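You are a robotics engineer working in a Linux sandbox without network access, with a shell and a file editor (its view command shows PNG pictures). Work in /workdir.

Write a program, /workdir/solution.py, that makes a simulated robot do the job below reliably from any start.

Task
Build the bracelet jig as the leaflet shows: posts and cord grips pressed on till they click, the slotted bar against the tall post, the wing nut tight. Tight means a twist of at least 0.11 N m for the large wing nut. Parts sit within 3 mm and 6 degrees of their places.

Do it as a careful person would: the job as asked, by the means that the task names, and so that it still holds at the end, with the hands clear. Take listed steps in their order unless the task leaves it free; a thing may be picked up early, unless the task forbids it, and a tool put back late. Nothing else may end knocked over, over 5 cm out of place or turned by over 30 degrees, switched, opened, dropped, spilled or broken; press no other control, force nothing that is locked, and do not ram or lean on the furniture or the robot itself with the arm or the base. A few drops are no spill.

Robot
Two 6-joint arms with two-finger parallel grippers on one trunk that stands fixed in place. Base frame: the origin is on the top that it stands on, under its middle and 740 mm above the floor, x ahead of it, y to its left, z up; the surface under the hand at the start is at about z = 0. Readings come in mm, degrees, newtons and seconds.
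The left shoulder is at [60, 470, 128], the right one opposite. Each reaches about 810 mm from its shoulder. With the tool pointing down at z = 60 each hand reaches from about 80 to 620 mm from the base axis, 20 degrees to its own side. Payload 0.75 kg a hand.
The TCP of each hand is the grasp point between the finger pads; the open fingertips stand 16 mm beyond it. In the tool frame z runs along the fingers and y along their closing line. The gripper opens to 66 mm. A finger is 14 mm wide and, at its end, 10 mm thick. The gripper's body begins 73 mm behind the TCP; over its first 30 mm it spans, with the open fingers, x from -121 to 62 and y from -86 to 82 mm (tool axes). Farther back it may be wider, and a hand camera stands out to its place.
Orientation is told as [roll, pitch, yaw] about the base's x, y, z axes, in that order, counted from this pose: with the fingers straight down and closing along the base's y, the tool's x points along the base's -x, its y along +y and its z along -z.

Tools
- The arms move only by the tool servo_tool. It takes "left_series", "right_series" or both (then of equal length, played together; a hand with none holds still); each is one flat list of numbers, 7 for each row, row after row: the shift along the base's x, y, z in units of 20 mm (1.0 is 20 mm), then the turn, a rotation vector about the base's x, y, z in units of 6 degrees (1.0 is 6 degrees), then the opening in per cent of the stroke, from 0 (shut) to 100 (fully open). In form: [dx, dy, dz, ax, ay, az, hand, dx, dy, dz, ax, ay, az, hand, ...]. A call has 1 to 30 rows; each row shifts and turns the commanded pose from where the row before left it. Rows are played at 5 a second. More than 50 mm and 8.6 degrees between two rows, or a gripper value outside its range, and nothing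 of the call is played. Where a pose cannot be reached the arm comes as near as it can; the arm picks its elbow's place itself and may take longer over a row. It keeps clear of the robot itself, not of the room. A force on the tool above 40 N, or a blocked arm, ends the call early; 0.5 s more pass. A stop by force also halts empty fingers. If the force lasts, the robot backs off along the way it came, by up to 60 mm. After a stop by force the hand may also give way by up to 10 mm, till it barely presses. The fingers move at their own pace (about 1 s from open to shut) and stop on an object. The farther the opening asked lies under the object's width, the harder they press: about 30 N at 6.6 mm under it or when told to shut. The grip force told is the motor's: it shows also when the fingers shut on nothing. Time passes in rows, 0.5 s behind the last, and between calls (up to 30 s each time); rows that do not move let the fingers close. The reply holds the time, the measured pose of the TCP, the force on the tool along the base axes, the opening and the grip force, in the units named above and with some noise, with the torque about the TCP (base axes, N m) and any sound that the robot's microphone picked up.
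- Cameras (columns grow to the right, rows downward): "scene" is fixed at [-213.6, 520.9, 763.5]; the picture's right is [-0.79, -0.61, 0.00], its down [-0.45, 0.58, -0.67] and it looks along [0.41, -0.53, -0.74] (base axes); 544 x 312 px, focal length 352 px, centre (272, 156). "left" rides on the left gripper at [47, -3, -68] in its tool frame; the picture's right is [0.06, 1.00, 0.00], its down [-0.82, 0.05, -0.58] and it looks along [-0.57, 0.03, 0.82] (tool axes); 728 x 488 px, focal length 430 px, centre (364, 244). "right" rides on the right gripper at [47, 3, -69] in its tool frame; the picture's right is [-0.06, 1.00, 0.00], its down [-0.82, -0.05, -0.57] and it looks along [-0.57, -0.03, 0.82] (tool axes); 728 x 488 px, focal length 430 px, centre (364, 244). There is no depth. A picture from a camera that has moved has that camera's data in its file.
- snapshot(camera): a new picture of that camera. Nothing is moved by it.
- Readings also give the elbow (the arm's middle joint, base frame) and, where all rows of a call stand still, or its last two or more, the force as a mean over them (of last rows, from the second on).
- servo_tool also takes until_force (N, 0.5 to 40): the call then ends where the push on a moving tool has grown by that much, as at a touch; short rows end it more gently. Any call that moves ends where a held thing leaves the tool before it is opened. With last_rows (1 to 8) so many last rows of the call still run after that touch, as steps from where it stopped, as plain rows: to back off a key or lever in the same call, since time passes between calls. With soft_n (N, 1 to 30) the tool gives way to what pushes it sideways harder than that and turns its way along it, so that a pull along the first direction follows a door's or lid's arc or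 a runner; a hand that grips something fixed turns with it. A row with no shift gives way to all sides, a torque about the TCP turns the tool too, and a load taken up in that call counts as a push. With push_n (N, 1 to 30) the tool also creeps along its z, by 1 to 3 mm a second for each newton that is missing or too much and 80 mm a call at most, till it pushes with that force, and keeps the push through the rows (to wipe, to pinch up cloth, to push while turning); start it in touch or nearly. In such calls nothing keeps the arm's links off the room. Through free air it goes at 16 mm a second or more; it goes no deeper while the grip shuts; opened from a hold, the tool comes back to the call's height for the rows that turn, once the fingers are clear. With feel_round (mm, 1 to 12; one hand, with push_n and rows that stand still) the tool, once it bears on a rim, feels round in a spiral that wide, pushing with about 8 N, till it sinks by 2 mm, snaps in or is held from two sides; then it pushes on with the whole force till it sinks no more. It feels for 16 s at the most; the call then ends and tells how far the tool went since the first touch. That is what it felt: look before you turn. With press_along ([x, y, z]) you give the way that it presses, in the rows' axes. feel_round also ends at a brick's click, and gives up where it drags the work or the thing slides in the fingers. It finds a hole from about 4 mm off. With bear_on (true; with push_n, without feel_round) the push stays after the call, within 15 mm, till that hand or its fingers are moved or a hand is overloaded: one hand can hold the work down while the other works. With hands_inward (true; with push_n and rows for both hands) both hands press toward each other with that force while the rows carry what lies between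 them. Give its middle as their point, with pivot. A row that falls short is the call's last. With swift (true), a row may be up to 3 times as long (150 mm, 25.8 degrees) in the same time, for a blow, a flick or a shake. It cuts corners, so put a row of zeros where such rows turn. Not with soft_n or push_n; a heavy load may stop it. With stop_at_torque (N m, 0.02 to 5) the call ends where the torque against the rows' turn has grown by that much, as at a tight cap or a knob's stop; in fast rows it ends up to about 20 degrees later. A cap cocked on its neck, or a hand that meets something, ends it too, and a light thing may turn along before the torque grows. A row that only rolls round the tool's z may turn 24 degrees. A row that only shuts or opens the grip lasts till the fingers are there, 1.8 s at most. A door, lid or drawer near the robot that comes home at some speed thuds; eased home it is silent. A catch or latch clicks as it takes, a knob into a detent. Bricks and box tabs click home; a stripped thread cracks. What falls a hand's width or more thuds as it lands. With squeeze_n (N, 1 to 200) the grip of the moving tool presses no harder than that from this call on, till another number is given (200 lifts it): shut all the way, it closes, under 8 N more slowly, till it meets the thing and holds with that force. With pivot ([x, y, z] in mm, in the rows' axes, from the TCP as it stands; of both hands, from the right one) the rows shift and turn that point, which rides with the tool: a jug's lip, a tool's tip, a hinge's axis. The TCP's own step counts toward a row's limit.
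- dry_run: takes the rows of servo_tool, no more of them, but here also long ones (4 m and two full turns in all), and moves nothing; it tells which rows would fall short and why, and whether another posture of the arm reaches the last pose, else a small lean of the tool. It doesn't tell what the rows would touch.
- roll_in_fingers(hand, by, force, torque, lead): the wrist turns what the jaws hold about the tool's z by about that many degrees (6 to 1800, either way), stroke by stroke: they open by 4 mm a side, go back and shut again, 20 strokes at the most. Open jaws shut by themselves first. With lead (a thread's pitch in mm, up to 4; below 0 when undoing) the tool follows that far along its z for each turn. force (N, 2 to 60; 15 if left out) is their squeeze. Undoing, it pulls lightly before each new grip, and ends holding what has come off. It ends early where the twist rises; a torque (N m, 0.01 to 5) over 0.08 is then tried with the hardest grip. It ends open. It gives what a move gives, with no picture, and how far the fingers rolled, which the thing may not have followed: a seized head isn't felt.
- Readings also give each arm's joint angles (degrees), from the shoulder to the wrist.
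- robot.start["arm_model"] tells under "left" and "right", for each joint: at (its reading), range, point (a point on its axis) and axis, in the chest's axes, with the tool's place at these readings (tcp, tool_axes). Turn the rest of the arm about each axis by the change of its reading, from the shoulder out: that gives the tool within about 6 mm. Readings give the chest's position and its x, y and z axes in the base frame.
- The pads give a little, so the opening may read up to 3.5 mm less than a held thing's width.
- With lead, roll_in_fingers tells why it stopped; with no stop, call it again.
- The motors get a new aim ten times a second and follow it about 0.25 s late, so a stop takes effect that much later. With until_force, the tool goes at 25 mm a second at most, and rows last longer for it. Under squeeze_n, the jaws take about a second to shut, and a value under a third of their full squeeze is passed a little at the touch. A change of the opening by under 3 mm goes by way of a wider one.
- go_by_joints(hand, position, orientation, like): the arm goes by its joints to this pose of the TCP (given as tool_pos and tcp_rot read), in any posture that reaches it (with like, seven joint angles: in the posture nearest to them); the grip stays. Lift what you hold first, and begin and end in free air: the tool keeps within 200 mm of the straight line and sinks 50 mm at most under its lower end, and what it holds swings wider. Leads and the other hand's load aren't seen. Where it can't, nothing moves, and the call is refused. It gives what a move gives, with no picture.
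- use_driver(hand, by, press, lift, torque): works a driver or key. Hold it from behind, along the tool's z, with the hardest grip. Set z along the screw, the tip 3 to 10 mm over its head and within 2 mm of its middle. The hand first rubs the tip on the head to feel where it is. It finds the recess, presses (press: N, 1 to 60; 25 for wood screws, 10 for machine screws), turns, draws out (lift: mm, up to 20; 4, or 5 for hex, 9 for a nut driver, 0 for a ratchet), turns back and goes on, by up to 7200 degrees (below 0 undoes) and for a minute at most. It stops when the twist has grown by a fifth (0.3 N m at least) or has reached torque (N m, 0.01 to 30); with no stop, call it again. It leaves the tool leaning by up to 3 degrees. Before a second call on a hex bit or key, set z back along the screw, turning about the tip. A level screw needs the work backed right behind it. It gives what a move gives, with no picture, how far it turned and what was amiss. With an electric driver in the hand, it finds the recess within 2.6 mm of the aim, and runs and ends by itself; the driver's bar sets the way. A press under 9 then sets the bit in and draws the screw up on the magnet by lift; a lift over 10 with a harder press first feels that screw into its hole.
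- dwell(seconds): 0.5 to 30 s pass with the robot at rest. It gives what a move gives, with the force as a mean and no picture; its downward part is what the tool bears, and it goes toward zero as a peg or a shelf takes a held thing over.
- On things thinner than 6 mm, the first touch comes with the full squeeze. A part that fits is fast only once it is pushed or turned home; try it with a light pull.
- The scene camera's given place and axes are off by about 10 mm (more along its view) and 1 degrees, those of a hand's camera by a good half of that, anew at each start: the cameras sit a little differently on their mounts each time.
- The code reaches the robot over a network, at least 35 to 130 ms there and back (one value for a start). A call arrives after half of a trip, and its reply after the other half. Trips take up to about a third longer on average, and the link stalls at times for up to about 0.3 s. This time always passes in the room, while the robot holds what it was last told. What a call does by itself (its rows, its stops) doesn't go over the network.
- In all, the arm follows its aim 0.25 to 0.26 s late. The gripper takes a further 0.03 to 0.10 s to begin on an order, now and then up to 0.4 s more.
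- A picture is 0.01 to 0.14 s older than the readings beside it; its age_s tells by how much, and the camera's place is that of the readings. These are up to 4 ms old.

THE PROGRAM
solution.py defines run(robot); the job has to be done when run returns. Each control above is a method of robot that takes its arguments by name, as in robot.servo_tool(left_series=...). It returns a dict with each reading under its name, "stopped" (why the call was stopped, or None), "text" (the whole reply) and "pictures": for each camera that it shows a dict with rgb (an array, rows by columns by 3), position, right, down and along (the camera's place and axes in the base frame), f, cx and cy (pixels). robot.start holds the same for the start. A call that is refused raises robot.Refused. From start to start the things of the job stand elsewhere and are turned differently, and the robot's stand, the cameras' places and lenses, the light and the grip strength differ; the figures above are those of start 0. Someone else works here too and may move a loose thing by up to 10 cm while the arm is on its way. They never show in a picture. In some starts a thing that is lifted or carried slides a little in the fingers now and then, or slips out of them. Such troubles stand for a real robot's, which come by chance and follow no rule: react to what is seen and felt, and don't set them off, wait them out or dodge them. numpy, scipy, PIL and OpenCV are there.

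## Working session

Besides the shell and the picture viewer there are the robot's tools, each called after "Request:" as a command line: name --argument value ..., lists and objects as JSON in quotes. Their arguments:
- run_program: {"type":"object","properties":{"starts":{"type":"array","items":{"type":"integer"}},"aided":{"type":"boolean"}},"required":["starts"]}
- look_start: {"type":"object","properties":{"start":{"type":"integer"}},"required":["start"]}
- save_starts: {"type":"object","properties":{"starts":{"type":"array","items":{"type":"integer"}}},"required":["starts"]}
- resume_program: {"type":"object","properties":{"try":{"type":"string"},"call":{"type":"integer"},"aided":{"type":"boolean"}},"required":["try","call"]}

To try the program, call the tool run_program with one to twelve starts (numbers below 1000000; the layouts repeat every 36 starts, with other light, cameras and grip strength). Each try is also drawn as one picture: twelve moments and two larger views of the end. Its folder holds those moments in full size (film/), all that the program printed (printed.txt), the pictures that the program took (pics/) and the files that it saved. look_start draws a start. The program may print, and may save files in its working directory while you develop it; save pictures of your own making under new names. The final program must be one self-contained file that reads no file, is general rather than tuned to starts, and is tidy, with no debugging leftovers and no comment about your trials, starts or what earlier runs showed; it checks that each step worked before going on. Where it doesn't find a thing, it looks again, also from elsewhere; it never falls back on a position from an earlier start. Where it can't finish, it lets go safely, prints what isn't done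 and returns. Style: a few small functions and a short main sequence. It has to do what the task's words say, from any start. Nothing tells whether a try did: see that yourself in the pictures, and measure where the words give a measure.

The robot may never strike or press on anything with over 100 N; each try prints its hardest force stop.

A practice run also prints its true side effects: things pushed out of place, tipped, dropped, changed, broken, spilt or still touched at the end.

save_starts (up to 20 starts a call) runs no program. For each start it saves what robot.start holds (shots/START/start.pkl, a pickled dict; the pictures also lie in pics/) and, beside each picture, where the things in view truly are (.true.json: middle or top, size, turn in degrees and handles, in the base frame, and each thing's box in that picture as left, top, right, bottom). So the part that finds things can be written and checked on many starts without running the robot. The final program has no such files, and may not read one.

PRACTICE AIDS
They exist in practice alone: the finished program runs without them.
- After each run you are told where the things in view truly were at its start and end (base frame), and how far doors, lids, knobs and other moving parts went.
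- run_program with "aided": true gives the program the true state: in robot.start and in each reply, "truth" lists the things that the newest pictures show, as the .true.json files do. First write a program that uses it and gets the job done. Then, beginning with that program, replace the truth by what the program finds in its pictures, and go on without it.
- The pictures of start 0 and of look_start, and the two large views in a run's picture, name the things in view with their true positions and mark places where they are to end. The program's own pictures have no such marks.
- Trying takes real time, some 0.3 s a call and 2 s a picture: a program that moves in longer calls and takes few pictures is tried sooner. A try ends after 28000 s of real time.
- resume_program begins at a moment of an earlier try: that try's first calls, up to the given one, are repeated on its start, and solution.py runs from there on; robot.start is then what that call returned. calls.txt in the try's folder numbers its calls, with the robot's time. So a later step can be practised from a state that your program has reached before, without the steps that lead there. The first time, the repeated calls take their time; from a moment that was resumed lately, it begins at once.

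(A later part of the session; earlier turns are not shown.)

```bash
cd /workdir/dev; cat src/f_*.py src/g_*.py
```

```text
class Trouble(Exception):
    """A step did not go as planned."""


class Arm:
    """One arm. Poses are true ones, in the base frame; the joints' offsets and the skew lead to them from the readings."""

    def __init__(self, robot, side):
        self.robot, self.side = robot, side
        self.held = self.held_width = self.grip = self.origin = self.table_colour = None
        self.opening, self.clicks = 66, 0
        self.offsets, self.skew, self.slack, self.push, self.moves = np.zeros(6), np.eye(4), np.zeros(6), 0, 0
        self.note(robot.start)
        self.aim = self.aim_for(self.joints)
        self.hand_eye = inv(told_pose(robot.start["pictures"][side])) @ chain(side, self.joints)[-1]

    def note(self, reply):
        self.reply, self.width = reply, reply[self.side + "_grip_width"]
        reading = pose(reply[self.side + "_tool_pos"])
        reading[:3, :3] = Rotation.from_euler("xyz", reply[self.side + "_tcp_rot"], degrees=True).as_matrix()
        self.joints = joints_for(self.side, reading @ DOWN)

    def tool(self, joints=None):
        return chain(self.side, (self.joints if joints is None else joints) + self.offsets)[-1] @ self.skew

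    def camera(self, joints=None):
        return self.tool(joints) @ inv(self.hand_eye)

    def joints_at(self, tool):
        return joints_for(self.side, tool @ inv(self.skew)) - self.offsets

    def aim_for(self, joints):
        """Where the soft joints must be aimed to stand there against friction, their weight and the push."""
        give = np.degrees(levers(self.side, joints)[:, 2]) * (SAG - self.push / STIFFNESS) / 1000
        return joints + give + self.slack

    def send(self, aims, **options):
        """Aims the joints at one set of angles after the other and lets them come to rest. False after a stop on torque."""
        knots = [chain(self.side, aim)[-1] for aim in [self.aim, *aims, *[aims[-1]] * 4]]
        path = knots[:1] + [m for pair in zip(knots, knots[1:]) for m in line(*pair, 48, 8.4)]
        rows = [[*(b - a)[:3, 3] / 20, *turn_of(b @ inv(a)) / 6, self.opening / 0.66] for a, b in zip(path, path[1:])]
        for first in range(0, len(rows), 30):
            series = np.ravel(rows[first:first + 30]).tolist()
            self.note(self.robot.servo_tool(**{self.side + "_series": series}, **options))
            self.clicks += len(re.findall("heard.*(?:snap|click)", self.reply["text"]))
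            if why := self.reply["stopped"] or "short by" in self.reply["text"] and "out of reach":
                self.push, self.slack, self.moves = 0, np.zeros(6), 0
                self.aim = self.aim_for(self.joints)
                if "torque grew" in why:
                    return False
                raise Trouble(f"the {self.side} arm was stopped: {why}")
        self.aim = aims[-1]
        return True

    def play(self, tools):
        """Moves through these poses, one a row. A stop leaves the aim in doubt, so each move after it refines that."""
        joints, aims = self.joints, []
        self.moves += 1
        self.aim = self.aim - np.clip(self.aim - self.aim_for(joints), -1.5, 1.5) / min(self.moves + 1, 15)
        error = np.clip(self.aim - self.aim_for(joints), -0.8, 0.8)
        for tool, self.push in zip(tools, np.linspace(self.push, 0, len(tools) + 1)[1:]):
            before, joints = joints, self.joints_at(tool)
            band = dead_band(self.side, joints)
            self.slack = np.clip(self.slack + 5 * (joints - before), -band, band)
            aims.append(self.aim_for(joints) + error)
        self.send(aims)

    def slide(self, goal, pace=20):
        """Moves in a straight line, at most pace mm a row."""
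        self.play(line(self.tool(), goal, pace))

    def bear(self, push):
        """Pushes down on what is under the hand; with no push, the joints are left to stand by their friction."""
        self.push, self.slack = push, np.eye(6)[1] * dead_band(self.side, self.joints) * np.sign(push)
        self.send(np.linspace(self.aim, self.aim_for(self.joints), 4)[1:])

    def dip(self, depth):
        """Lowers the hand by the shoulder alone, so that the play of the other joints cannot lead it astray."""
        turn = np.eye(6)[1] * depth / -levers(self.side, self.joints)[1, 2]
        self.slack[1] = np.sign(depth) * dead_band(self.side, self.joints)[1]
        aim = np.where(turn, self.aim_for(self.joints + turn), self.aim)
        self.send(np.linspace(self.aim, aim, 6)[1:])

    def land(self):
        """Lowers the hand till it bears lightly on something."""
        for _ in range(9):
            height = self.tool()[2, 3]
            self.dip(4)
            if height - self.tool()[2, 3] < 1.2:
                break
        self.bear(0)

    def roll(self, angle, **options):
        """Turns the last joint alone."""
        return self.send(self.aim + np.linspace(0, np.eye(6)[5] * angle, int(abs(angle) / 8) + 2)[1:], **options)

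    def settle(self, goal, point=pose(PINCH), sideways=0.7, height=2.5):
        """Corrects till a point of the tool is near enough its goal; small misses are left to the lightest joints."""
        drops = []
        for _ in range(8):
            miss = ((goal - self.tool()) @ point)[:3, 3]
            drops.append(-miss[2])
            if len(drops) > 2 and min(drops[-3:]) > max(height, drops[-3] - 0.5):
                return self.bear(0)
            if abs(miss[2]) > height or np.hypot(*miss[:2]) > 4 or np.abs(gap(self.tool(), goal)[3:]).max() > 1.3:
                self.slide(goal)
            elif np.hypot(*miss[:2]) > sideways:
                joints = self.joints.copy()
                joints[[0, 4]] += np.linalg.solve(levers(self.side, joints, point)[[0, 4], :2].T, miss[:2])
                self.play([self.tool(joints)])
            else:
                return

    def set_fingers(self, opening):
        self.opening = min(opening, 66)
        self.send([self.aim])

    def twist(self):
        return self.reply[self.side + "_torque"][2]

    def snapshot(self):
        return self.joints, self.robot.snapshot(camera=self.side)["pictures"][self.side]

    def find_fingers(self, view):
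        """Learns how the camera sits on the gripper from where the fingers show in its picture."""
        doubt = spread(8, 8, 8, 0.6, 0.6, 0.6)
        m, support, _ = fit(view, view.fingers, self.hand_eye, self.hand_eye, doubt, reaches=(60, 40, 25, 14, 7, 4))
        trace("fingers", self.side, support, gap(self.hand_eye, m))  #dev
        if support > 0.85:
            self.hand_eye = m
        return support > 0.85


ARM_DOUBT = spread(*[2.8] * 6, 0.6, 0.6, 0.6, 0.6, 0.6, 0.6)
CAMERA_WOBBLE = spread(0.3, 0.3, 0.3, 0.15, 0.15, 0.15)
MODEL_DOUBT = spread(0.3, 0.3, 0.3, 0.4, 0.4, 0.4)
LEANING = 10, 15
ROLLING = {"wing nut": spread(0, 0, 0, 0, 0, 15)}
WIDE = 40, 25, 14, 7, 4
Sighting = collections.namedtuple("Sighting", "score shown view m sure")


def level_doubt(m, shift, turn, lift=0.0, tilt=0.0):
    """Covariance, in a pose's own axes, of shifts and turns along the table and of lifts and tilts out of it."""
    axes = np.kron(np.eye(2), m[:3, :3].T)
    return axes @ spread(shift, shift, lift, tilt, tilt, turn) @ axes.T


def levelled(m, lie):
    """The nearest pose that rests on the table in the given way."""
    m = m @ inv(lie)
    return flat(*m[:2, 3], 0, yaw_of(m)) @ lie


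class Stay:
    """A part for as long as it lies still, with the sightings of it."""

    def __init__(self, m, doubt):
        self.first, self.m, self.stiff, self.sightings = m, m, inv(doubt), []


class World:
    """Where the parts are and how far the arms' readings are off, fitted together to all sightings."""

    def __init__(self, arms):
        self.arms, self.shapes, self.seats = arms, dict(SHAPES), {"base": np.eye(4)}
        self.stays, self.now, self.done, self.clicked, self.tried = [], {}, [], set(), collections.Counter()
        self.handled, self.lost = set(), set()
        self.put("robot", np.eye(4))

    def place(self, name):
        return self.now[name].m

    def put(self, name, m, shift=60, leaning=False):
        """Takes a part to have come to rest at about this pose: flat on the table if it is nearly so."""
        level = min((levelled(m, lie) for lie in LIES.get(name, [np.eye(4)])), key=lambda f: np.abs(gap(f, m)).max())
        m, slack = (m, LEANING) if leaning or np.abs(gap(level, m)).max() > 4 else (level, (0.2, 0.2))
        self.stays = [stay for stay in self.stays if len(stay.sightings) > 1 or stay in self.now.values()]
        self.now[name] = Stay(m, level_doubt(m, shift, shift / 2, *slack) + ROLLING.get(name, 0))
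        self.stays.append(self.now[name])
        self.adjust()

    def join(self, name, seat):
        """Takes a part to sit on the base, with which it is sighted from now on; with no seat, to have come off."""
        self.seats[name] = seat
        if seat is None:
            del self.seats[name]
        parts = [(SHAPES[name], seat) for name, seat in self.seats.items()]
        self.shapes["base"] = Shape(*[(kind, apply(seat, points)) for shape, seat in parts for kind, points in shape.solids],
                                    hulls=[q @ inv(seat) for shape, seat in parts for q in shape.hulls])

    def rates(self, arm, joints, m, stay=None):
        """How a pose, as the camera sees it, changes with the unknowns."""
        frames = chain(arm.side, joints + arm.offsets)
        moves = np.c_[np.array([carried(f)[:, 3:] @ a for f, a in zip(frames, AXES)]).T, carried(frames[-1] @ arm.skew)]
        rates = np.zeros((6, 24 + 6 * len(self.stays)))
        rates[:, 12 * self.arms.index(arm):][:, :12] = -carried(inv(m)) @ moves
        if stay:
            rates[:, 24 + 6 * self.stays.index(stay):][:, :6] = np.eye(6)
        return rates

    def adjust(self):
        """One robust least-squares step, in which sightings from near an arm's present posture count most."""
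        normal = block_diag(*[inv(ARM_DOUBT)] * 2, *[stay.stiff for stay in self.stays])
        pull = -normal @ np.concatenate([*[np.r_[arm.offsets, gap(np.eye(4), arm.skew)] for arm in self.arms],
                                         *[gap(stay.first, stay.m) for stay in self.stays]])
        for stay in self.stays:
            for arm, joints, m, weight, fresh in stay.sightings:
                miss, rates = gap(inv(arm.camera(joints)) @ stay.m, m), self.rates(arm, joints, stay.m, stay)
                weight = weight / (1 + min(np.sum(np.square(joints - arm.joints)[:5]) / 200, 6))
                weight = weight / (1 + (not fresh) * miss @ weight @ miss / 15)
                normal, pull = normal + rates.T @ weight @ rates, pull + rates.T @ weight @ miss
        self.cover = inv(normal)
        step = (self.cover @ pull).reshape(-1, 6)
        for arm, offsets, skew in zip(self.arms, step[0:4:2], step[1:4:2]):
            arm.offsets, arm.skew = arm.offsets + offsets, nudge(arm.skew, skew)
        for stay, x in zip(self.stays, step[4:]):
            stay.m = nudge(stay.m, x)

    def doubt(self, view, m, stay=None):
        rates, wobble = self.rates(view.arm, view.joints, m, stay), carried(inv(m) @ view.camera())
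        return rates @ self.cover @ rates.T + 4 * wobble @ CAMERA_WOBBLE @ wobble.T

    def learn(self, name, seen):
        wobble = carried(inv(seen.m))
        weight = inv(inv(seen.sure + 1e-5 * np.eye(6)) + wobble @ CAMERA_WOBBLE @ wobble.T + MODEL_DOUBT)
        sightings = self.now[name].sightings
        sightings.append([seen.view.arm, seen.view.joints, seen.m, weight, True])
        self.adjust()
        sightings[-1][-1] = False
        self.adjust()

    def others(self, view, *names):
        """Whatever else may show in a view, as (shape, pose in the camera's frame)."""
        eye = inv(view.camera())
        bodies = [(self.shapes[other], eye @ self.place(other)) for other in self.now if other not in names]
        bodies = [(shape, m) for shape, m in bodies if view.inside(view.project(apply(m, shape.point[::5]))).any()]
        if view.held and view.held not in names:
            bodies.append((self.shapes[view.held], view.arm.hand_eye @ view.arm.grip))
        return bodies + [(view.fingers, view.arm.hand_eye)]

    def maps(self, name, view):
        """A view, where it shows a part's colour, and where other things are in the way."""
        others = self.others(view, name, "rest" if name == "washer" else None)
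        return view, view.colour_of(self.shapes[name]), view.mask(others, 8 if name == "wing nut" else 2)

    def sight(self, name, view, start, prior, doubt, reaches=(14, 7, 4)):
        """Fits a part to a view, from a pose near the one it has."""
        shape, eye, others = self.shapes[name], inv(view.camera()), self.others(view, name)
        m, support, sure = fit(view, shape, eye @ start, eye @ prior, doubt, others, reaches)
        colour, shown = agreement(view, shape, m, others)
        return Sighting(support * min(1, colour / 0.6), shown, view, m, sure)

    def track(self, name, view, m=None):
        """Sights a part about where it is taken to be, or about the given pose. None if it is out of view."""
        shape, stay = self.shapes[name], self.now.get(name)
        m = stay.m if m is None else m
        if np.abs(visible_edges(view, shape, inv(view.camera()) @ m, self.others(view, name))[2]).sum() < 130:
            return None
        doubt = self.doubt(view, m, stay) + level_doubt(m, 2, 2, *((3, 4) if name in self.handled and not stay else (0.3, 0.3)))
        doubt += ROLLING.get(name, 0)
        seen = self.sight(name, view, m, m, doubt)
        if seen.score < 0.85:
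            rng, shift = np.random.default_rng(0), min(np.sqrt(np.trace(doubt[:3, :3])), 20)
            places = rng.normal(size=(600, 3)) * [shift, shift, 5] + [*m[:2, 3], 0]
            starts = [search([self.maps(name, view)], shape, pose([*-m[:2, 3], 0]) @ m, places, 1)[0][1]]
            if name == "wing nut" and stay:
                scatter = rng.multivariate_normal(np.zeros(6), level_doubt(m, 3, 10) + ROLLING[name], 30)
                starts += [nudge(m, x) for x in scatter]
            tries = [self.sight(name, view, start, m, doubt) for start in starts]
            tries += [seen, self.sight(name, view, m, m, doubt, WIDE)]
            misses = [gap(inv(view.camera()) @ m, s.m) for s in tries]
            seen = tries[np.argmax([s.score - 0.002 * x @ inv(doubt) @ x for s, x in zip(tries, misses)])]
        return seen

    def sight_seated(self, name, base, starts, doubt):
        """How well a part shows on the base, in the picture of a sighting of that, and where in the base's frame."""
        view, shape, tries = base.view, SHAPES[name], []
        others = [(SHAPES[other], base.m @ seat) for other, seat in self.seats.items() if other != name]
        others += self.others(view, "base", name)
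        for start in starts:
            m, support, _ = fit(view, shape, base.m @ start, base.m @ start, doubt, others, WIDE[1:])
            tries.append((support * min(1, agreement(view, shape, m, others)[0] / 0.6), inv(base.m) @ m))
        return max(tries, key=lambda t: t[0])

    def candidates(self, name, views, lie):
        """The few likeliest (sighting, pose) of a part that rests in a given way, each from one view."""
        shape, hits, fitted = self.shapes[name], [], []
        points = apply(lie, shape.point)
        for maps in [self.maps(name, view) for view in views]:
            height = points[:, 2].mean()
            if name == "wing nut":
                hits += [(score, maps[0], m @ lie) for score, m in lone_specks(*maps, height)]
            elif len(places := seed_places(*maps, height, np.ptp(points, axis=0).max())):
                hits += [(score, maps[0], m) for score, m in search([maps], shape, lie, places, 2)]
        whole = 360 if name in ("base", "bar") or tilt_of(lie) > 1 else 180
        for score, view, m in sorted(hits, key=lambda hit: -hit[0])[:6]:
            doubt = self.doubt(view, m) + level_doubt(m, 6, 15, *(LEANING if name in self.handled else (0.3, 0.5)))
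            starts = [spun(m @ inv(lie), yaw) @ lie for yaw in range(0, whole, 30 if name == "wing nut" else 180)]
            seen = max((self.sight(name, view, m, m, doubt) for m in starts), key=lambda seen: seen.score)
            trace("  try", name, views.index(view), score, m[:2, 3], np.array(seen[:2]))  #dev
            if seen.score > 0.65 and seen.shown > 0.4:
                m = view.camera() @ seen.m
                fitted.append((seen, m if name in self.handled else levelled(m, lie)))
        return sorted(fitted, key=lambda f: -f[0].score * (0.7 + 0.3 * f[0].shown))[:3]

    def rating(self, name, views, seen, m):
        """How well the three best views bear out a pose; missing views count as undecided."""
        others = [self.track(name, view, m) for view in views if view is not seen.view
                  and agreement(view, self.shapes[name], inv(view.camera()) @ m, self.others(view, name))[1] > 0.6]
        scores = [seen.score * (0.8 + 0.2 * seen.shown)] + [other.score for other in others if other]
        trace("  rating", name, m[:3, 3], tilt_of(m), np.array(scores))  #dev
        return np.mean((sorted(scores)[::-1] + [0.72] * 2)[:3])

    def find(self, name, views):
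        """Searches whole views for a part: as it should lie, and in other ways unless that gives a clear match."""
        self.now.pop(name, None)
        self.lost.discard(name)
        rated = []
        for k, lie in enumerate(LIES[name]):
            if not any(rating > 0.8 for _, rating, _, _ in rated):
                for seen, m in self.candidates(name, views, lie):
                    rating = self.rating(name, views, seen, m)
                    rated.append((rating - 0.06 * (k > 0), rating, seen, m))
        self.rated = max([r[1] for r in rated], default=0)  #dev
        rated = [r for r in rated if r[1] > 0.735]
        if not rated:
            return False
        _, _, seen, m = max(rated, key=lambda r: r[0])
        self.put(name, m, leaning=name in self.handled)
        self.learn(name, seen)
        for view in sorted(views, key=lambda v: v.arm is not seen.view.arm):
            again = view is not seen.view and self.track(name, view)
            if again and again.score > 0.8:
                self.learn(name, again)
        if name in self.handled:
            self.put(name, self.place(name), 6)
        return True

    def find_leaflet(self, views):
        """Finds the leaflet's stand (or else the table's end) ahead of the robot, to keep the hands off it."""
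        self.now.pop("leaflet", None)
        grid, rows = box(range(4, 728, 10), range(4, 488, 10), [0])[:, :2].astype(int), []
        for view in views:
            uv = grid[(view.ground(grid, 0)[:, 0] > 290) & (view.mask(self.others(view), 6)[grid[:, 1], grid[:, 0]] == 0)]
            rows += [np.c_[np.tile(view.camera()[:3, 3], (len(uv), 1)), view.ground(uv, 0), 0 * uv[:, 0], view.paper[uv[:, 1], uv[:, 0]]]]
        eyes, grounds, paper = np.split(np.vstack(rows), [3, 6], axis=1)

        def misfit(place):
            eye, ground = (apply(inv(flat(*place[:2], 0, place[2])), points) for points in (eyes, grounds))
            before, behind = (p[:, 1] + 96 - 0.506 * p[:, 2] for p in (eye, ground))
            along = eye[:, 0] + (ground - eye)[:, 0] * before / (before - behind)
            return np.sum(((behind > 0) & (np.abs(along) < 210)) != paper[:, 0])

        x, y, yaw = differential_evolution(misfit, [(380, 650), (-300, 300), (-115, -65)], seed=0, polish=False).x
        trace("leaflet", x, y, yaw)  #dev
        self.put("leaflet", flat(x, y, 0, yaw))
```

```bash
cd /workdir/dev; cat src/h_*.py src/i_*.py
```

```text
SEATS = {"tall post": flat(-95, 0, 29.8), "bar": flat(9, 0, 29.8), "washer": flat(42, 0, 40.6), "wing nut": flat(42, 0, 43.6),
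         "short post": flat(95, 0, 40.6), "red grip": flat(-95, 0, 77.8), "green grip": flat(95, 0, 77.6)}
SUPPORTS = {"short post": "bar", "green grip": "short post"}
HOLDS = {"base": [((0, 0, 20), 0, 42)], "bar": [((x, 0, 8.5), 0, 42) for x in (8, -12)],
         "washer": [((0, 0, 3.5), yaw, 22) for yaw in range(0, 180, 20)], "wing nut": [((0, 0, 10.5), 90, 33)]}
HOLDS |= {name: [((0, 0, z), 90, 18), ((0, 0, z), 0, 42)] for name, z in (("tall post", 37), ("short post", 26))}
HOLDS |= {name: [((0, 0, 10), 90, 24.4), ((0, 0, 10), 0, 49)] for name in ("red grip", "green grip")}
SPARE_HOLDS = {"bar": [((x, 0, 7), 0, 42) for x in (-40, 36)], "base": [((x, 0, 20), 0, 42) for x in (-25, 25)],
               "tall post": [((0, 0, z), 0, 42) for z in (10, 24, 48)], "short post": [((0, 0, z), 0, 42) for z in (10, 37)]}
HUB = pose((0, 0, 11.2)) @ DOWN @ inv(pose((0.5, 0, 10)))
SWEEP = np.array([(92 * np.cos(a), 92 * np.sin(a), -108, 36) for a in np.radians(range(0, 360, 20))])
HOVERING = BODY[-4:] - [0, 0, 60, 0]
RELAY = 3.5
Grasp = collections.namedtuple("Grasp", "tool width fitting")


def grasps_for(name):
    """The ways to hold a part; only some from above serve for fitting it, the others for moving it or setting it upright."""
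    pinch, most = (pose((1, 0, 10)), 0) if name == "wing nut" else (pose(PINCH), 20)
    leans = range(-20, 21, 10) if name in ("base", "bar", "washer") else range(-180, 180, 10)
    return [Grasp(pose(at, (0, 0, yaw + flip)) @ pose(turn=(0, lean, 0)) @ DOWN @ inv(pinch), width,
                  abs(lean) <= most and (at, yaw, width) in HOLDS[name])
            for at, yaw, width in HOLDS[name] + SPARE_HOLDS.get(name, []) for flip in (0, 180) for lean in leans]


GRASPS = {name: grasps_for(name) for name in HOLDS}


def seats_for(world, name):
    """The seat of a part in the base's frame, in each turn that is as good as the others."""
    under, step = SUPPORTS.get(name), {"bar": 360, "washer": 30, "wing nut": 30}.get(name, 180)
    seat = world.seats[under] @ inv(SEATS[under]) @ SEATS[name] if under in world.seats else SEATS[name]
    return np.array([seat @ flat(0, 0, 0, yaw) for yaw in range(0, 360, step)])


def lifted(m, height):
    return pose((0, 0, height)) @ m


def drawn_back(tool, way):
    return tool @ pose((0, 0, -way))


def clearance(world, tools, spheres, *spared):
    """For each tool pose, the least gap between spheres that ride with the tool and the things on the table."""
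    centres = (spheres[:, :3] @ np.swapaxes(tools[:, :3, :3], 1, 2) + tools[:, None, :3, 3]).reshape(-1, 3)
    least = np.full(len(centres), np.inf)
    for name in set(world.now) - set(spared):
        local = apply(inv(world.place(name)), centres).T
        for q in world.shapes[name].hulls:
            least = np.minimum(least, (q[:, :3] @ local + q[:, 3:]).max(0))
    return (least.reshape(len(tools), -1) - spheres[:, 3]).min(1)


def headroom(tools, spheres):
    """For each tool pose, how high the lowest of the spheres is over the table."""
    return (tools[:, 2, :3] @ spheres[:, :3].T + tools[:, 2, 3:] - spheres[:, 3]).min(1)


def outline_spheres(shape):
    points = shape.point
    points = points[np.unique(points // 9 @ [1, 100, 10000], return_index=True)[1]]
    return np.c_[points, np.full(len(points), 2)]


def grasp_costs(world, arm, name, places, fitting=False):
    """How hard it is to hold a part at each of many places (rows) with each of its grasps (columns)."""
    costs = np.full((len(places), len(GRASPS[name])), np.inf)
    for k, grasp in enumerate(GRASPS[name]):
        tools = places @ grasp.tool
        spheres = np.vstack([finger_spheres(grasp.width + 6), hand_spheres(min(grasp.width + 16, 66)), HOVERING])
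        lean = 180 - tilt_of(tools)
        i = np.flatnonzero((lean < 60) & (headroom(tools, BODY) > 2))
        if len(i) and (grasp.fitting or not fitting):
            cost = strain(arm.side, tools[i], arm.offsets) + strain(arm.side, drawn_back(tools[i], 50), arm.offsets)
            if fitting and name == "wing nut":
                cost += strain(arm.side, tools[i], arm.offsets - np.eye(6)[5] * 95)
            i, cost = i[np.isfinite(cost)], cost[np.isfinite(cost)]
            if len(i):
                room = clearance(world, tools[i], spheres, name, "base" if fitting else name)
                cost += np.where(room < -3, np.inf, np.maximum(2 - room / 10, 0) ** 2 - 3 * np.minimum(room, 0))
                cost += (lean[i] / np.where(fitting | (tools[i, 2] @ [*PINCH, 1] < 8), 15, 25)) ** 2
                costs[i, k] = cost + grasp.width / 60 + 0.4 * world.tried[name, arm.side, k]
    return costs


def hold_costs(world, name, places, fitting=False):
    """The same for the grasps of both arms, the left one's first."""
    return np.hstack([grasp_costs(world, arm, name, places, fitting) for arm in world.arms])


def hold_of(world, name, column):
    """The arm and the grasp's number that a column of such costs stands for."""
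    side, k = divmod(column, len(GRASPS[name]))
    return world.arms[side], k


def cheapest(costs):
    return np.unravel_index(costs.argmin(), costs.shape)


def free_spots(world, name, lie, turn):
    """Poses on the table at which a part would stand clear of everything, and the cost of how tight they are."""
    spots = np.array([flat(x, y, 0, yaw) @ lie for x, y, yaw in box(range(110, 311, 25), range(-210, 211, 30), range(0, 360, turn))])
    outline = outline_spheres(world.shapes[name])
    spots = spots[(spots[:, 0, :3] @ outline[:, :3].T + spots[:, 0, 3:]).max(1) < 345]
    room = clearance(world, spots, outline, name)
    return spots[room > 14], (np.maximum(50 - room[room > 14], 0) / 25) ** 2


def stopovers(world, name, onward):
    """Poses in which a part can be let go on the table, those it then comes to rest in, and the costs from there by hold.

    A part that lies can be let go a little short of upright: it then drops onto its foot.
    """
    lying, options = tilt_of(world.place(name)) > 20, []
    for lie in LIES[name] if lying else [np.eye(4)]:
        spots, tight = free_spots(world, name, lie, 30)
        there = hold_costs(world, name, spots)
        options.append((spots, spots, there, there + tight[:, None]))
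        for turn in (25, -25) if lying and tilt_of(lie) < 1 else ():
            tipped = spots @ resting(name, (turn, 0, 0))
            options.append((tipped, spots, hold_costs(world, name, tipped) + 1, there + tight[:, None]))
    releases, spots, put, take = (np.concatenate(a) for a in zip(*options))
    for _ in range(3):
        costs = put + RELAY + (take + onward).min(1, keepdims=True)
        onward = np.minimum(onward, costs.min(0))
    return releases, spots, costs


def workplace_costs(world, bases, names):
    """For each place of the base, how hard it is to fit the named parts on it there."""
    total = np.zeros(len(bases))
    for name in set(names) - {"washer"}:
        seats = seats_for(world, name)[::3 if name == "wing nut" else 1]
        costs = hold_costs(world, name, (bases[:, None] @ seats).reshape(-1, 4, 4), True)
        if name not in world.seats:
            costs += np.minimum(hold_costs(world, name, world.place(name)[None]), RELAY)
        total += costs.reshape(len(bases), -1).min(1)
    if "wing nut" in names:
        room = clearance(world, bases @ SEATS["wing nut"] @ HUB, SWEEP, "base")
        total += np.where(room < 5, np.inf, np.maximum(3.5 - room / 10, 0) ** 2)
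    return total


def swing(arm, start, goal):
    """Poses along which the joints turn evenly."""
    a, b = joints_for(arm.side, start), joints_for(arm.side, goal)
    knots = [chain(arm.side, a + (b - a) * t)[-1] for t in np.linspace(0, 1, int(np.abs(b - a).max() / 5) + 2)]
    return [m for pair in zip(knots, knots[1:]) for m in line(*pair, 30)]


def routes(arm, goal):
    """Ways to a pose as (up, across, down): higher and higher, straight or bent away from the robot's mast."""
    start = arm.tool()
    for k, height in enumerate(np.arange(min(start[2, 3], goal[2, 3]), 300, 20)):
        up, over = (lifted(m, max(height - m[2, 3], 0)) for m in (start, goal))
        straight = swing(arm, up, over)
        for bend in 0, 60, 120:
            across = np.array([pose((x, 0, 0)) @ m for x, m in zip(bend * np.sin(np.linspace(0, np.pi, len(straight))), straight)])
            if k == bend == 0 or np.isfinite(strain(arm.side, across, arm.offsets)).all():
                yield line(start, up), across, line(over, goal)


def travel(world, arm, goal):
    """Goes up, over and down to a pose, no higher than it takes to clear everything."""
    spheres, best = hand_spheres(max(arm.width, arm.opening)), (-np.inf, [])
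    if arm.held:
        outline = outline_spheres(world.shapes[arm.held])
        spheres = np.vstack([spheres, np.c_[apply(arm.grip, outline[:, :3]), outline[:, 3]]])
    for up, across, down in routes(arm, goal):
        room = min(clearance(world, across, spheres).min(), headroom(across, spheres).min(), 18)
        if room > best[0] + 0.5:
            best = room, [*up, *across, *down]
        if room == 18:
            break
    trace("travel", arm.side, goal[:3, 3], best[0])  #dev
    if best[0] < 3:
        raise Trouble(f"the {arm.side} arm has no free way")
    arm.play(best[1])


def park(world, arm):
    home = flat(260, 470 * SIDES[arm.side], 240) @ DOWN
    if np.linalg.norm(gap(arm.tool(), home)[:3]) > 70:
        travel(world, arm, home)


def take_turn(world, arm):
    """Gets the other arm out of this one's way."""
    park(world, world.arms[1 - world.arms.index(arm)])


LOOKOUTS = (200, 65, 0, 20), (200, 340, 0, 20), (115, 300, -50, 10), (145, 205, 140, 10), (145, 35, 140, 10)
LOOSE = "bar", "base", "rest", "red grip", "green grip", "tall post", "short post", "washer", "wing nut"


def look_around(world, arm, shift):
    """Views of one arm's half of the table, from lookouts moved by shift."""
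    side, shots = SIDES[arm.side], []
    take_turn(world, arm)
    for x, y, yaw, pitch in np.add(LOOKOUTS, shift):
        travel(world, arm, flat(x, y * side, 240, yaw * side) @ pose(turn=(0, pitch, 0)) @ DOWN)
        shots.append(arm.snapshot())
    first = arm.table_colour is None
    if first:
        arm.table_colour = np.median([bluest(picture) for _, picture in shots], axis=0)
    views = [View(arm, joints, picture) for joints, picture in shots]
    if first:
        any(arm.find_fingers(view) for view in views)
    return views


def still_there(world, name, views):
    """Whether the views bear out where a part is taken to be."""
    if name not in world.now or name in world.lost:
        return False
    sightings = [seen for view in views if (seen := world.track(name, view)) and seen.shown > 0.6]
    good = [seen for seen in sightings if seen.score > 0.8]
    if len(good) * 2 <= len(sightings):
        return False
    world.put(name, world.place(name), 15)
    for seen in good:
        world.learn(name, seen)
    return True


def survey(world, missing):
    """Looks over the table, anew from other lookouts if need be, till these parts are found."""
    views = []
    for shift in (0, 0, 0, 0), (45, -30, 25, -5), (-10, 45, -20, 0):
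        views += [view for arm in world.arms for view in look_around(world, arm, shift)]
        unsure = [name for name in missing if not still_there(world, name, views)]
        for name in unsure:
            world.now.pop(name, None)
        for name in unsure:
            if name == "wing nut" and "leaflet" not in world.now:
                world.find_leaflet(views)
            world.find(name, views)
            trace("found", name, name in world.now and np.r_[world.place(name)[:3, 3], yaw_of(world.place(name)), tilt_of(world.place(name))], world.rated)  #dev
        missing = [name for name in missing if name not in world.now and name != "rest"]
        if not missing:
            return
    raise Trouble("not found: " + ", ".join(missing))


def check_hold(world, arm, view):
    """Finds out how the held part sits in the fingers by now."""
    m, about_pinch = arm.hand_eye @ arm.grip, carried(inv(arm.grip) @ pose(PINCH))
    doubt = about_pinch @ spread(2, 0.5, 2, 1, 4, 1.5) @ about_pinch.T
    tries = [fit(view, world.shapes[arm.held], m, m, scale * doubt, world.others(view, arm.held), reaches)
             for scale, reaches in ((1, WIDE[3:]), (1, WIDE[1:]), (9, (60, *WIDE)))]
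    seen, support, _ = tries[np.argmax([support - 0.06 * k for k, (_, support, _) in enumerate(tries)])]
    trace("held", arm.held, np.array([t[1] for t in tries]), gap(m, seen))  #dev
    if arm.width < arm.held_width - 4 or support < 0.45:
        raise Trouble(f"the {arm.held} slipped")
    arm.grip = inv(arm.hand_eye) @ seen


def look(world, arm, name):
    """Takes a picture, checks what the hand holds in it, and sights a part. None if that is out of view."""
    view = View(arm, *arm.snapshot())
    keep(world, arm, name)  #dev
    if arm.held:
        check_hold(world, arm, view)
    seen = name and world.track(name, view)
    if seen and seen.score < 0.7:
        world.put(name, world.place(name), 30)
        seen = max(seen, world.track(name, view), key=lambda seen: seen.score)
    trace("look", name, seen and (np.array(seen[:2]), gap(inv(view.camera()) @ world.place(name), seen.m)))  #dev
    shot(world, view, name, seen)  #dev
    if seen:
        if seen.score < (0.5 if name == "wing nut" else 0.6):
            world.lost.add(name)
            raise Trouble(f"the {name} is not where it was")
        miss = gap(inv(view.camera()) @ world.place(name), seen.m)
        if np.linalg.norm(miss[:3]) > 8 or np.linalg.norm(miss[3:]) > 6:
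            world.put(name, world.place(name), 30)
        world.learn(name, seen)
    return seen


def off_table(tool):
    """The pose, levelled and raised along the pads if the fingers would reach under the table, and how low they were."""
    pinch = apply(tool, PINCH)
    if apply(tool, box((-7, 8.8), (-25, 25), [16]))[:, 2].min() < 0:
        tool = pose(pinch, np.degrees(np.cross(tool[:3, 1], unit(tool[:3, 1] * [1, 1, 0])))) @ pose(-pinch) @ tool
    tips = apply(tool, [(-7, 0, 16), (8.8, 0, 16)])
    way = pinch - np.average(tips, 0, np.exp(tips[:, 2].min() - tips[:, 2]))
    return pose(way / way[2] * max(-tips[:, 2].min(), 0)) @ tool, tips[:, 2].min()


def pick(world, name, hold):
    """Takes a part and lifts it a little. Gives the arm that holds it."""
    arm, k = hold_of(world, name, hold)
    grasp = GRASPS[name][k]
    trace("option", name, arm.side, k, grasp.width, tilt_of(grasp.tool), tilt_of(world.place(name) @ grasp.tool))  #dev
    world.tried[name, arm.side, k] += 1
    world.handled.add(name)
    take_turn(world, arm)
    arm.opening = min(grasp.width + 16, 66)
    travel(world, arm, drawn_back(world.place(name) @ grasp.tool, 65))
    for way, sideways, slack in (25, 2, 5), (0, 1, 1.3):
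        if not look(world, arm, name) or np.isinf(grasp_costs(world, arm, name, world.place(name)[None])[0, k]):
            raise Trouble(f"the {name} cannot be taken as planned")
        goal, lowest = off_table(world.place(name) @ grasp.tool)
        arm.settle(lifted(drawn_back(goal, way), 4 * (lowest < 0)), sideways=sideways, height=slack)
    if lowest < 0:
        arm.land()
    arm.set_fingers(0)
    trace("grip", arm.width, gap(goal, arm.tool()))  #dev
    if not -4 < arm.width - grasp.width < 1.5:
        world.lost.add(name)
        raise Trouble(f"the fingers did not close on the {name} as they should")
    arm.held, arm.held_width, arm.origin, arm.clicks = name, arm.width, world.now.pop(name).m, 0
    arm.grip = inv(arm.tool()) @ arm.origin
    arm.grip[1, 3] = inv(grasp.tool)[1, 3]
    pinched = apply(inv(arm.grip), PINCH)
    arm.slide(lifted(arm.tool(), 25))
    look(world, arm, None)
    if np.linalg.norm(apply(arm.grip, pinched) - PINCH) > 7:
        raise Trouble(f"the {name} slid in the fingers")
    return arm


def let_go(arm, opening=None):
    arm.held = None
    arm.set_fingers(opening or arm.width + 15)
    arm.slide(lifted(arm.tool(), 45))


def set_down(arm, place):
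    """Lowers the held part till the table bears it, and lets go."""
    over = lifted(off_table(place @ inv(arm.grip))[0], 6)
    arm.slide(over, pace=6)
    arm.settle(over, sideways=1.5)
    arm.land()
    let_go(arm)


def shift(world, name, hold, release, place):
    """Moves a part to another place on the table."""
    trace("shift", name, hold, place[:3, 3], yaw_of(place), tilt_of(place))  #dev
    arm = pick(world, name, hold)
    travel(world, arm, lifted(release @ inv(arm.grip), 25))
    look(world, arm, None)
    set_down(arm, release)
    world.put(name, place, 15)
    look(world, arm, name)
    checkpoint(world)  #dev


def fetch(world, name, seats):
    """Picks a part up for one of its seats; where that takes the other hand or another hold, it is set down first."""
    for _ in range(5):
        here, final = hold_costs(world, name, world.place(name)[None]), hold_costs(world, name, world.place("base") @ seats, True)
        trace("fetch", name, (here + final).min())  #dev
        if (here + final).min() > RELAY + 2:
            releases, spots, costs = stopovers(world, name, final.min(0))
            trace("via", (here + costs).min())  #dev
            if (here + costs).min() < (here + final).min():
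                spot, hold = cheapest(here + costs)
                shift(world, name, hold, releases[spot], spots[spot])
                continue
        if np.isinf(here + final).all():
            break
        seat, hold = cheapest(here + final)
        return pick(world, name, hold), seats[seat]
    raise Trouble(f"no way to bring the {name} to its seat")


def place_base(world, names):
    """Moves the base to where the named parts can be fitted on it, unless it stands about as well already."""
    here = world.place("base")[None]
    cost = workplace_costs(world, here, names)[0]
    spots, tight = free_spots(world, "base", np.eye(4), 15)
    costs = hold_costs(world, "base", here) + hold_costs(world, "base", spots) + tight[:, None] + RELAY
    spots, costs = spots[costs.min(1) < cost], costs[costs.min(1) < cost]
    if len(spots):
        costs += workplace_costs(world, spots, names)[:, None]
        trace("workplace", cost, costs.min(), len(spots))  #dev
        if costs.min() < cost:
            spot, hold = cheapest(costs)
            shift(world, "base", hold, spots[spot], spots[spot])
```

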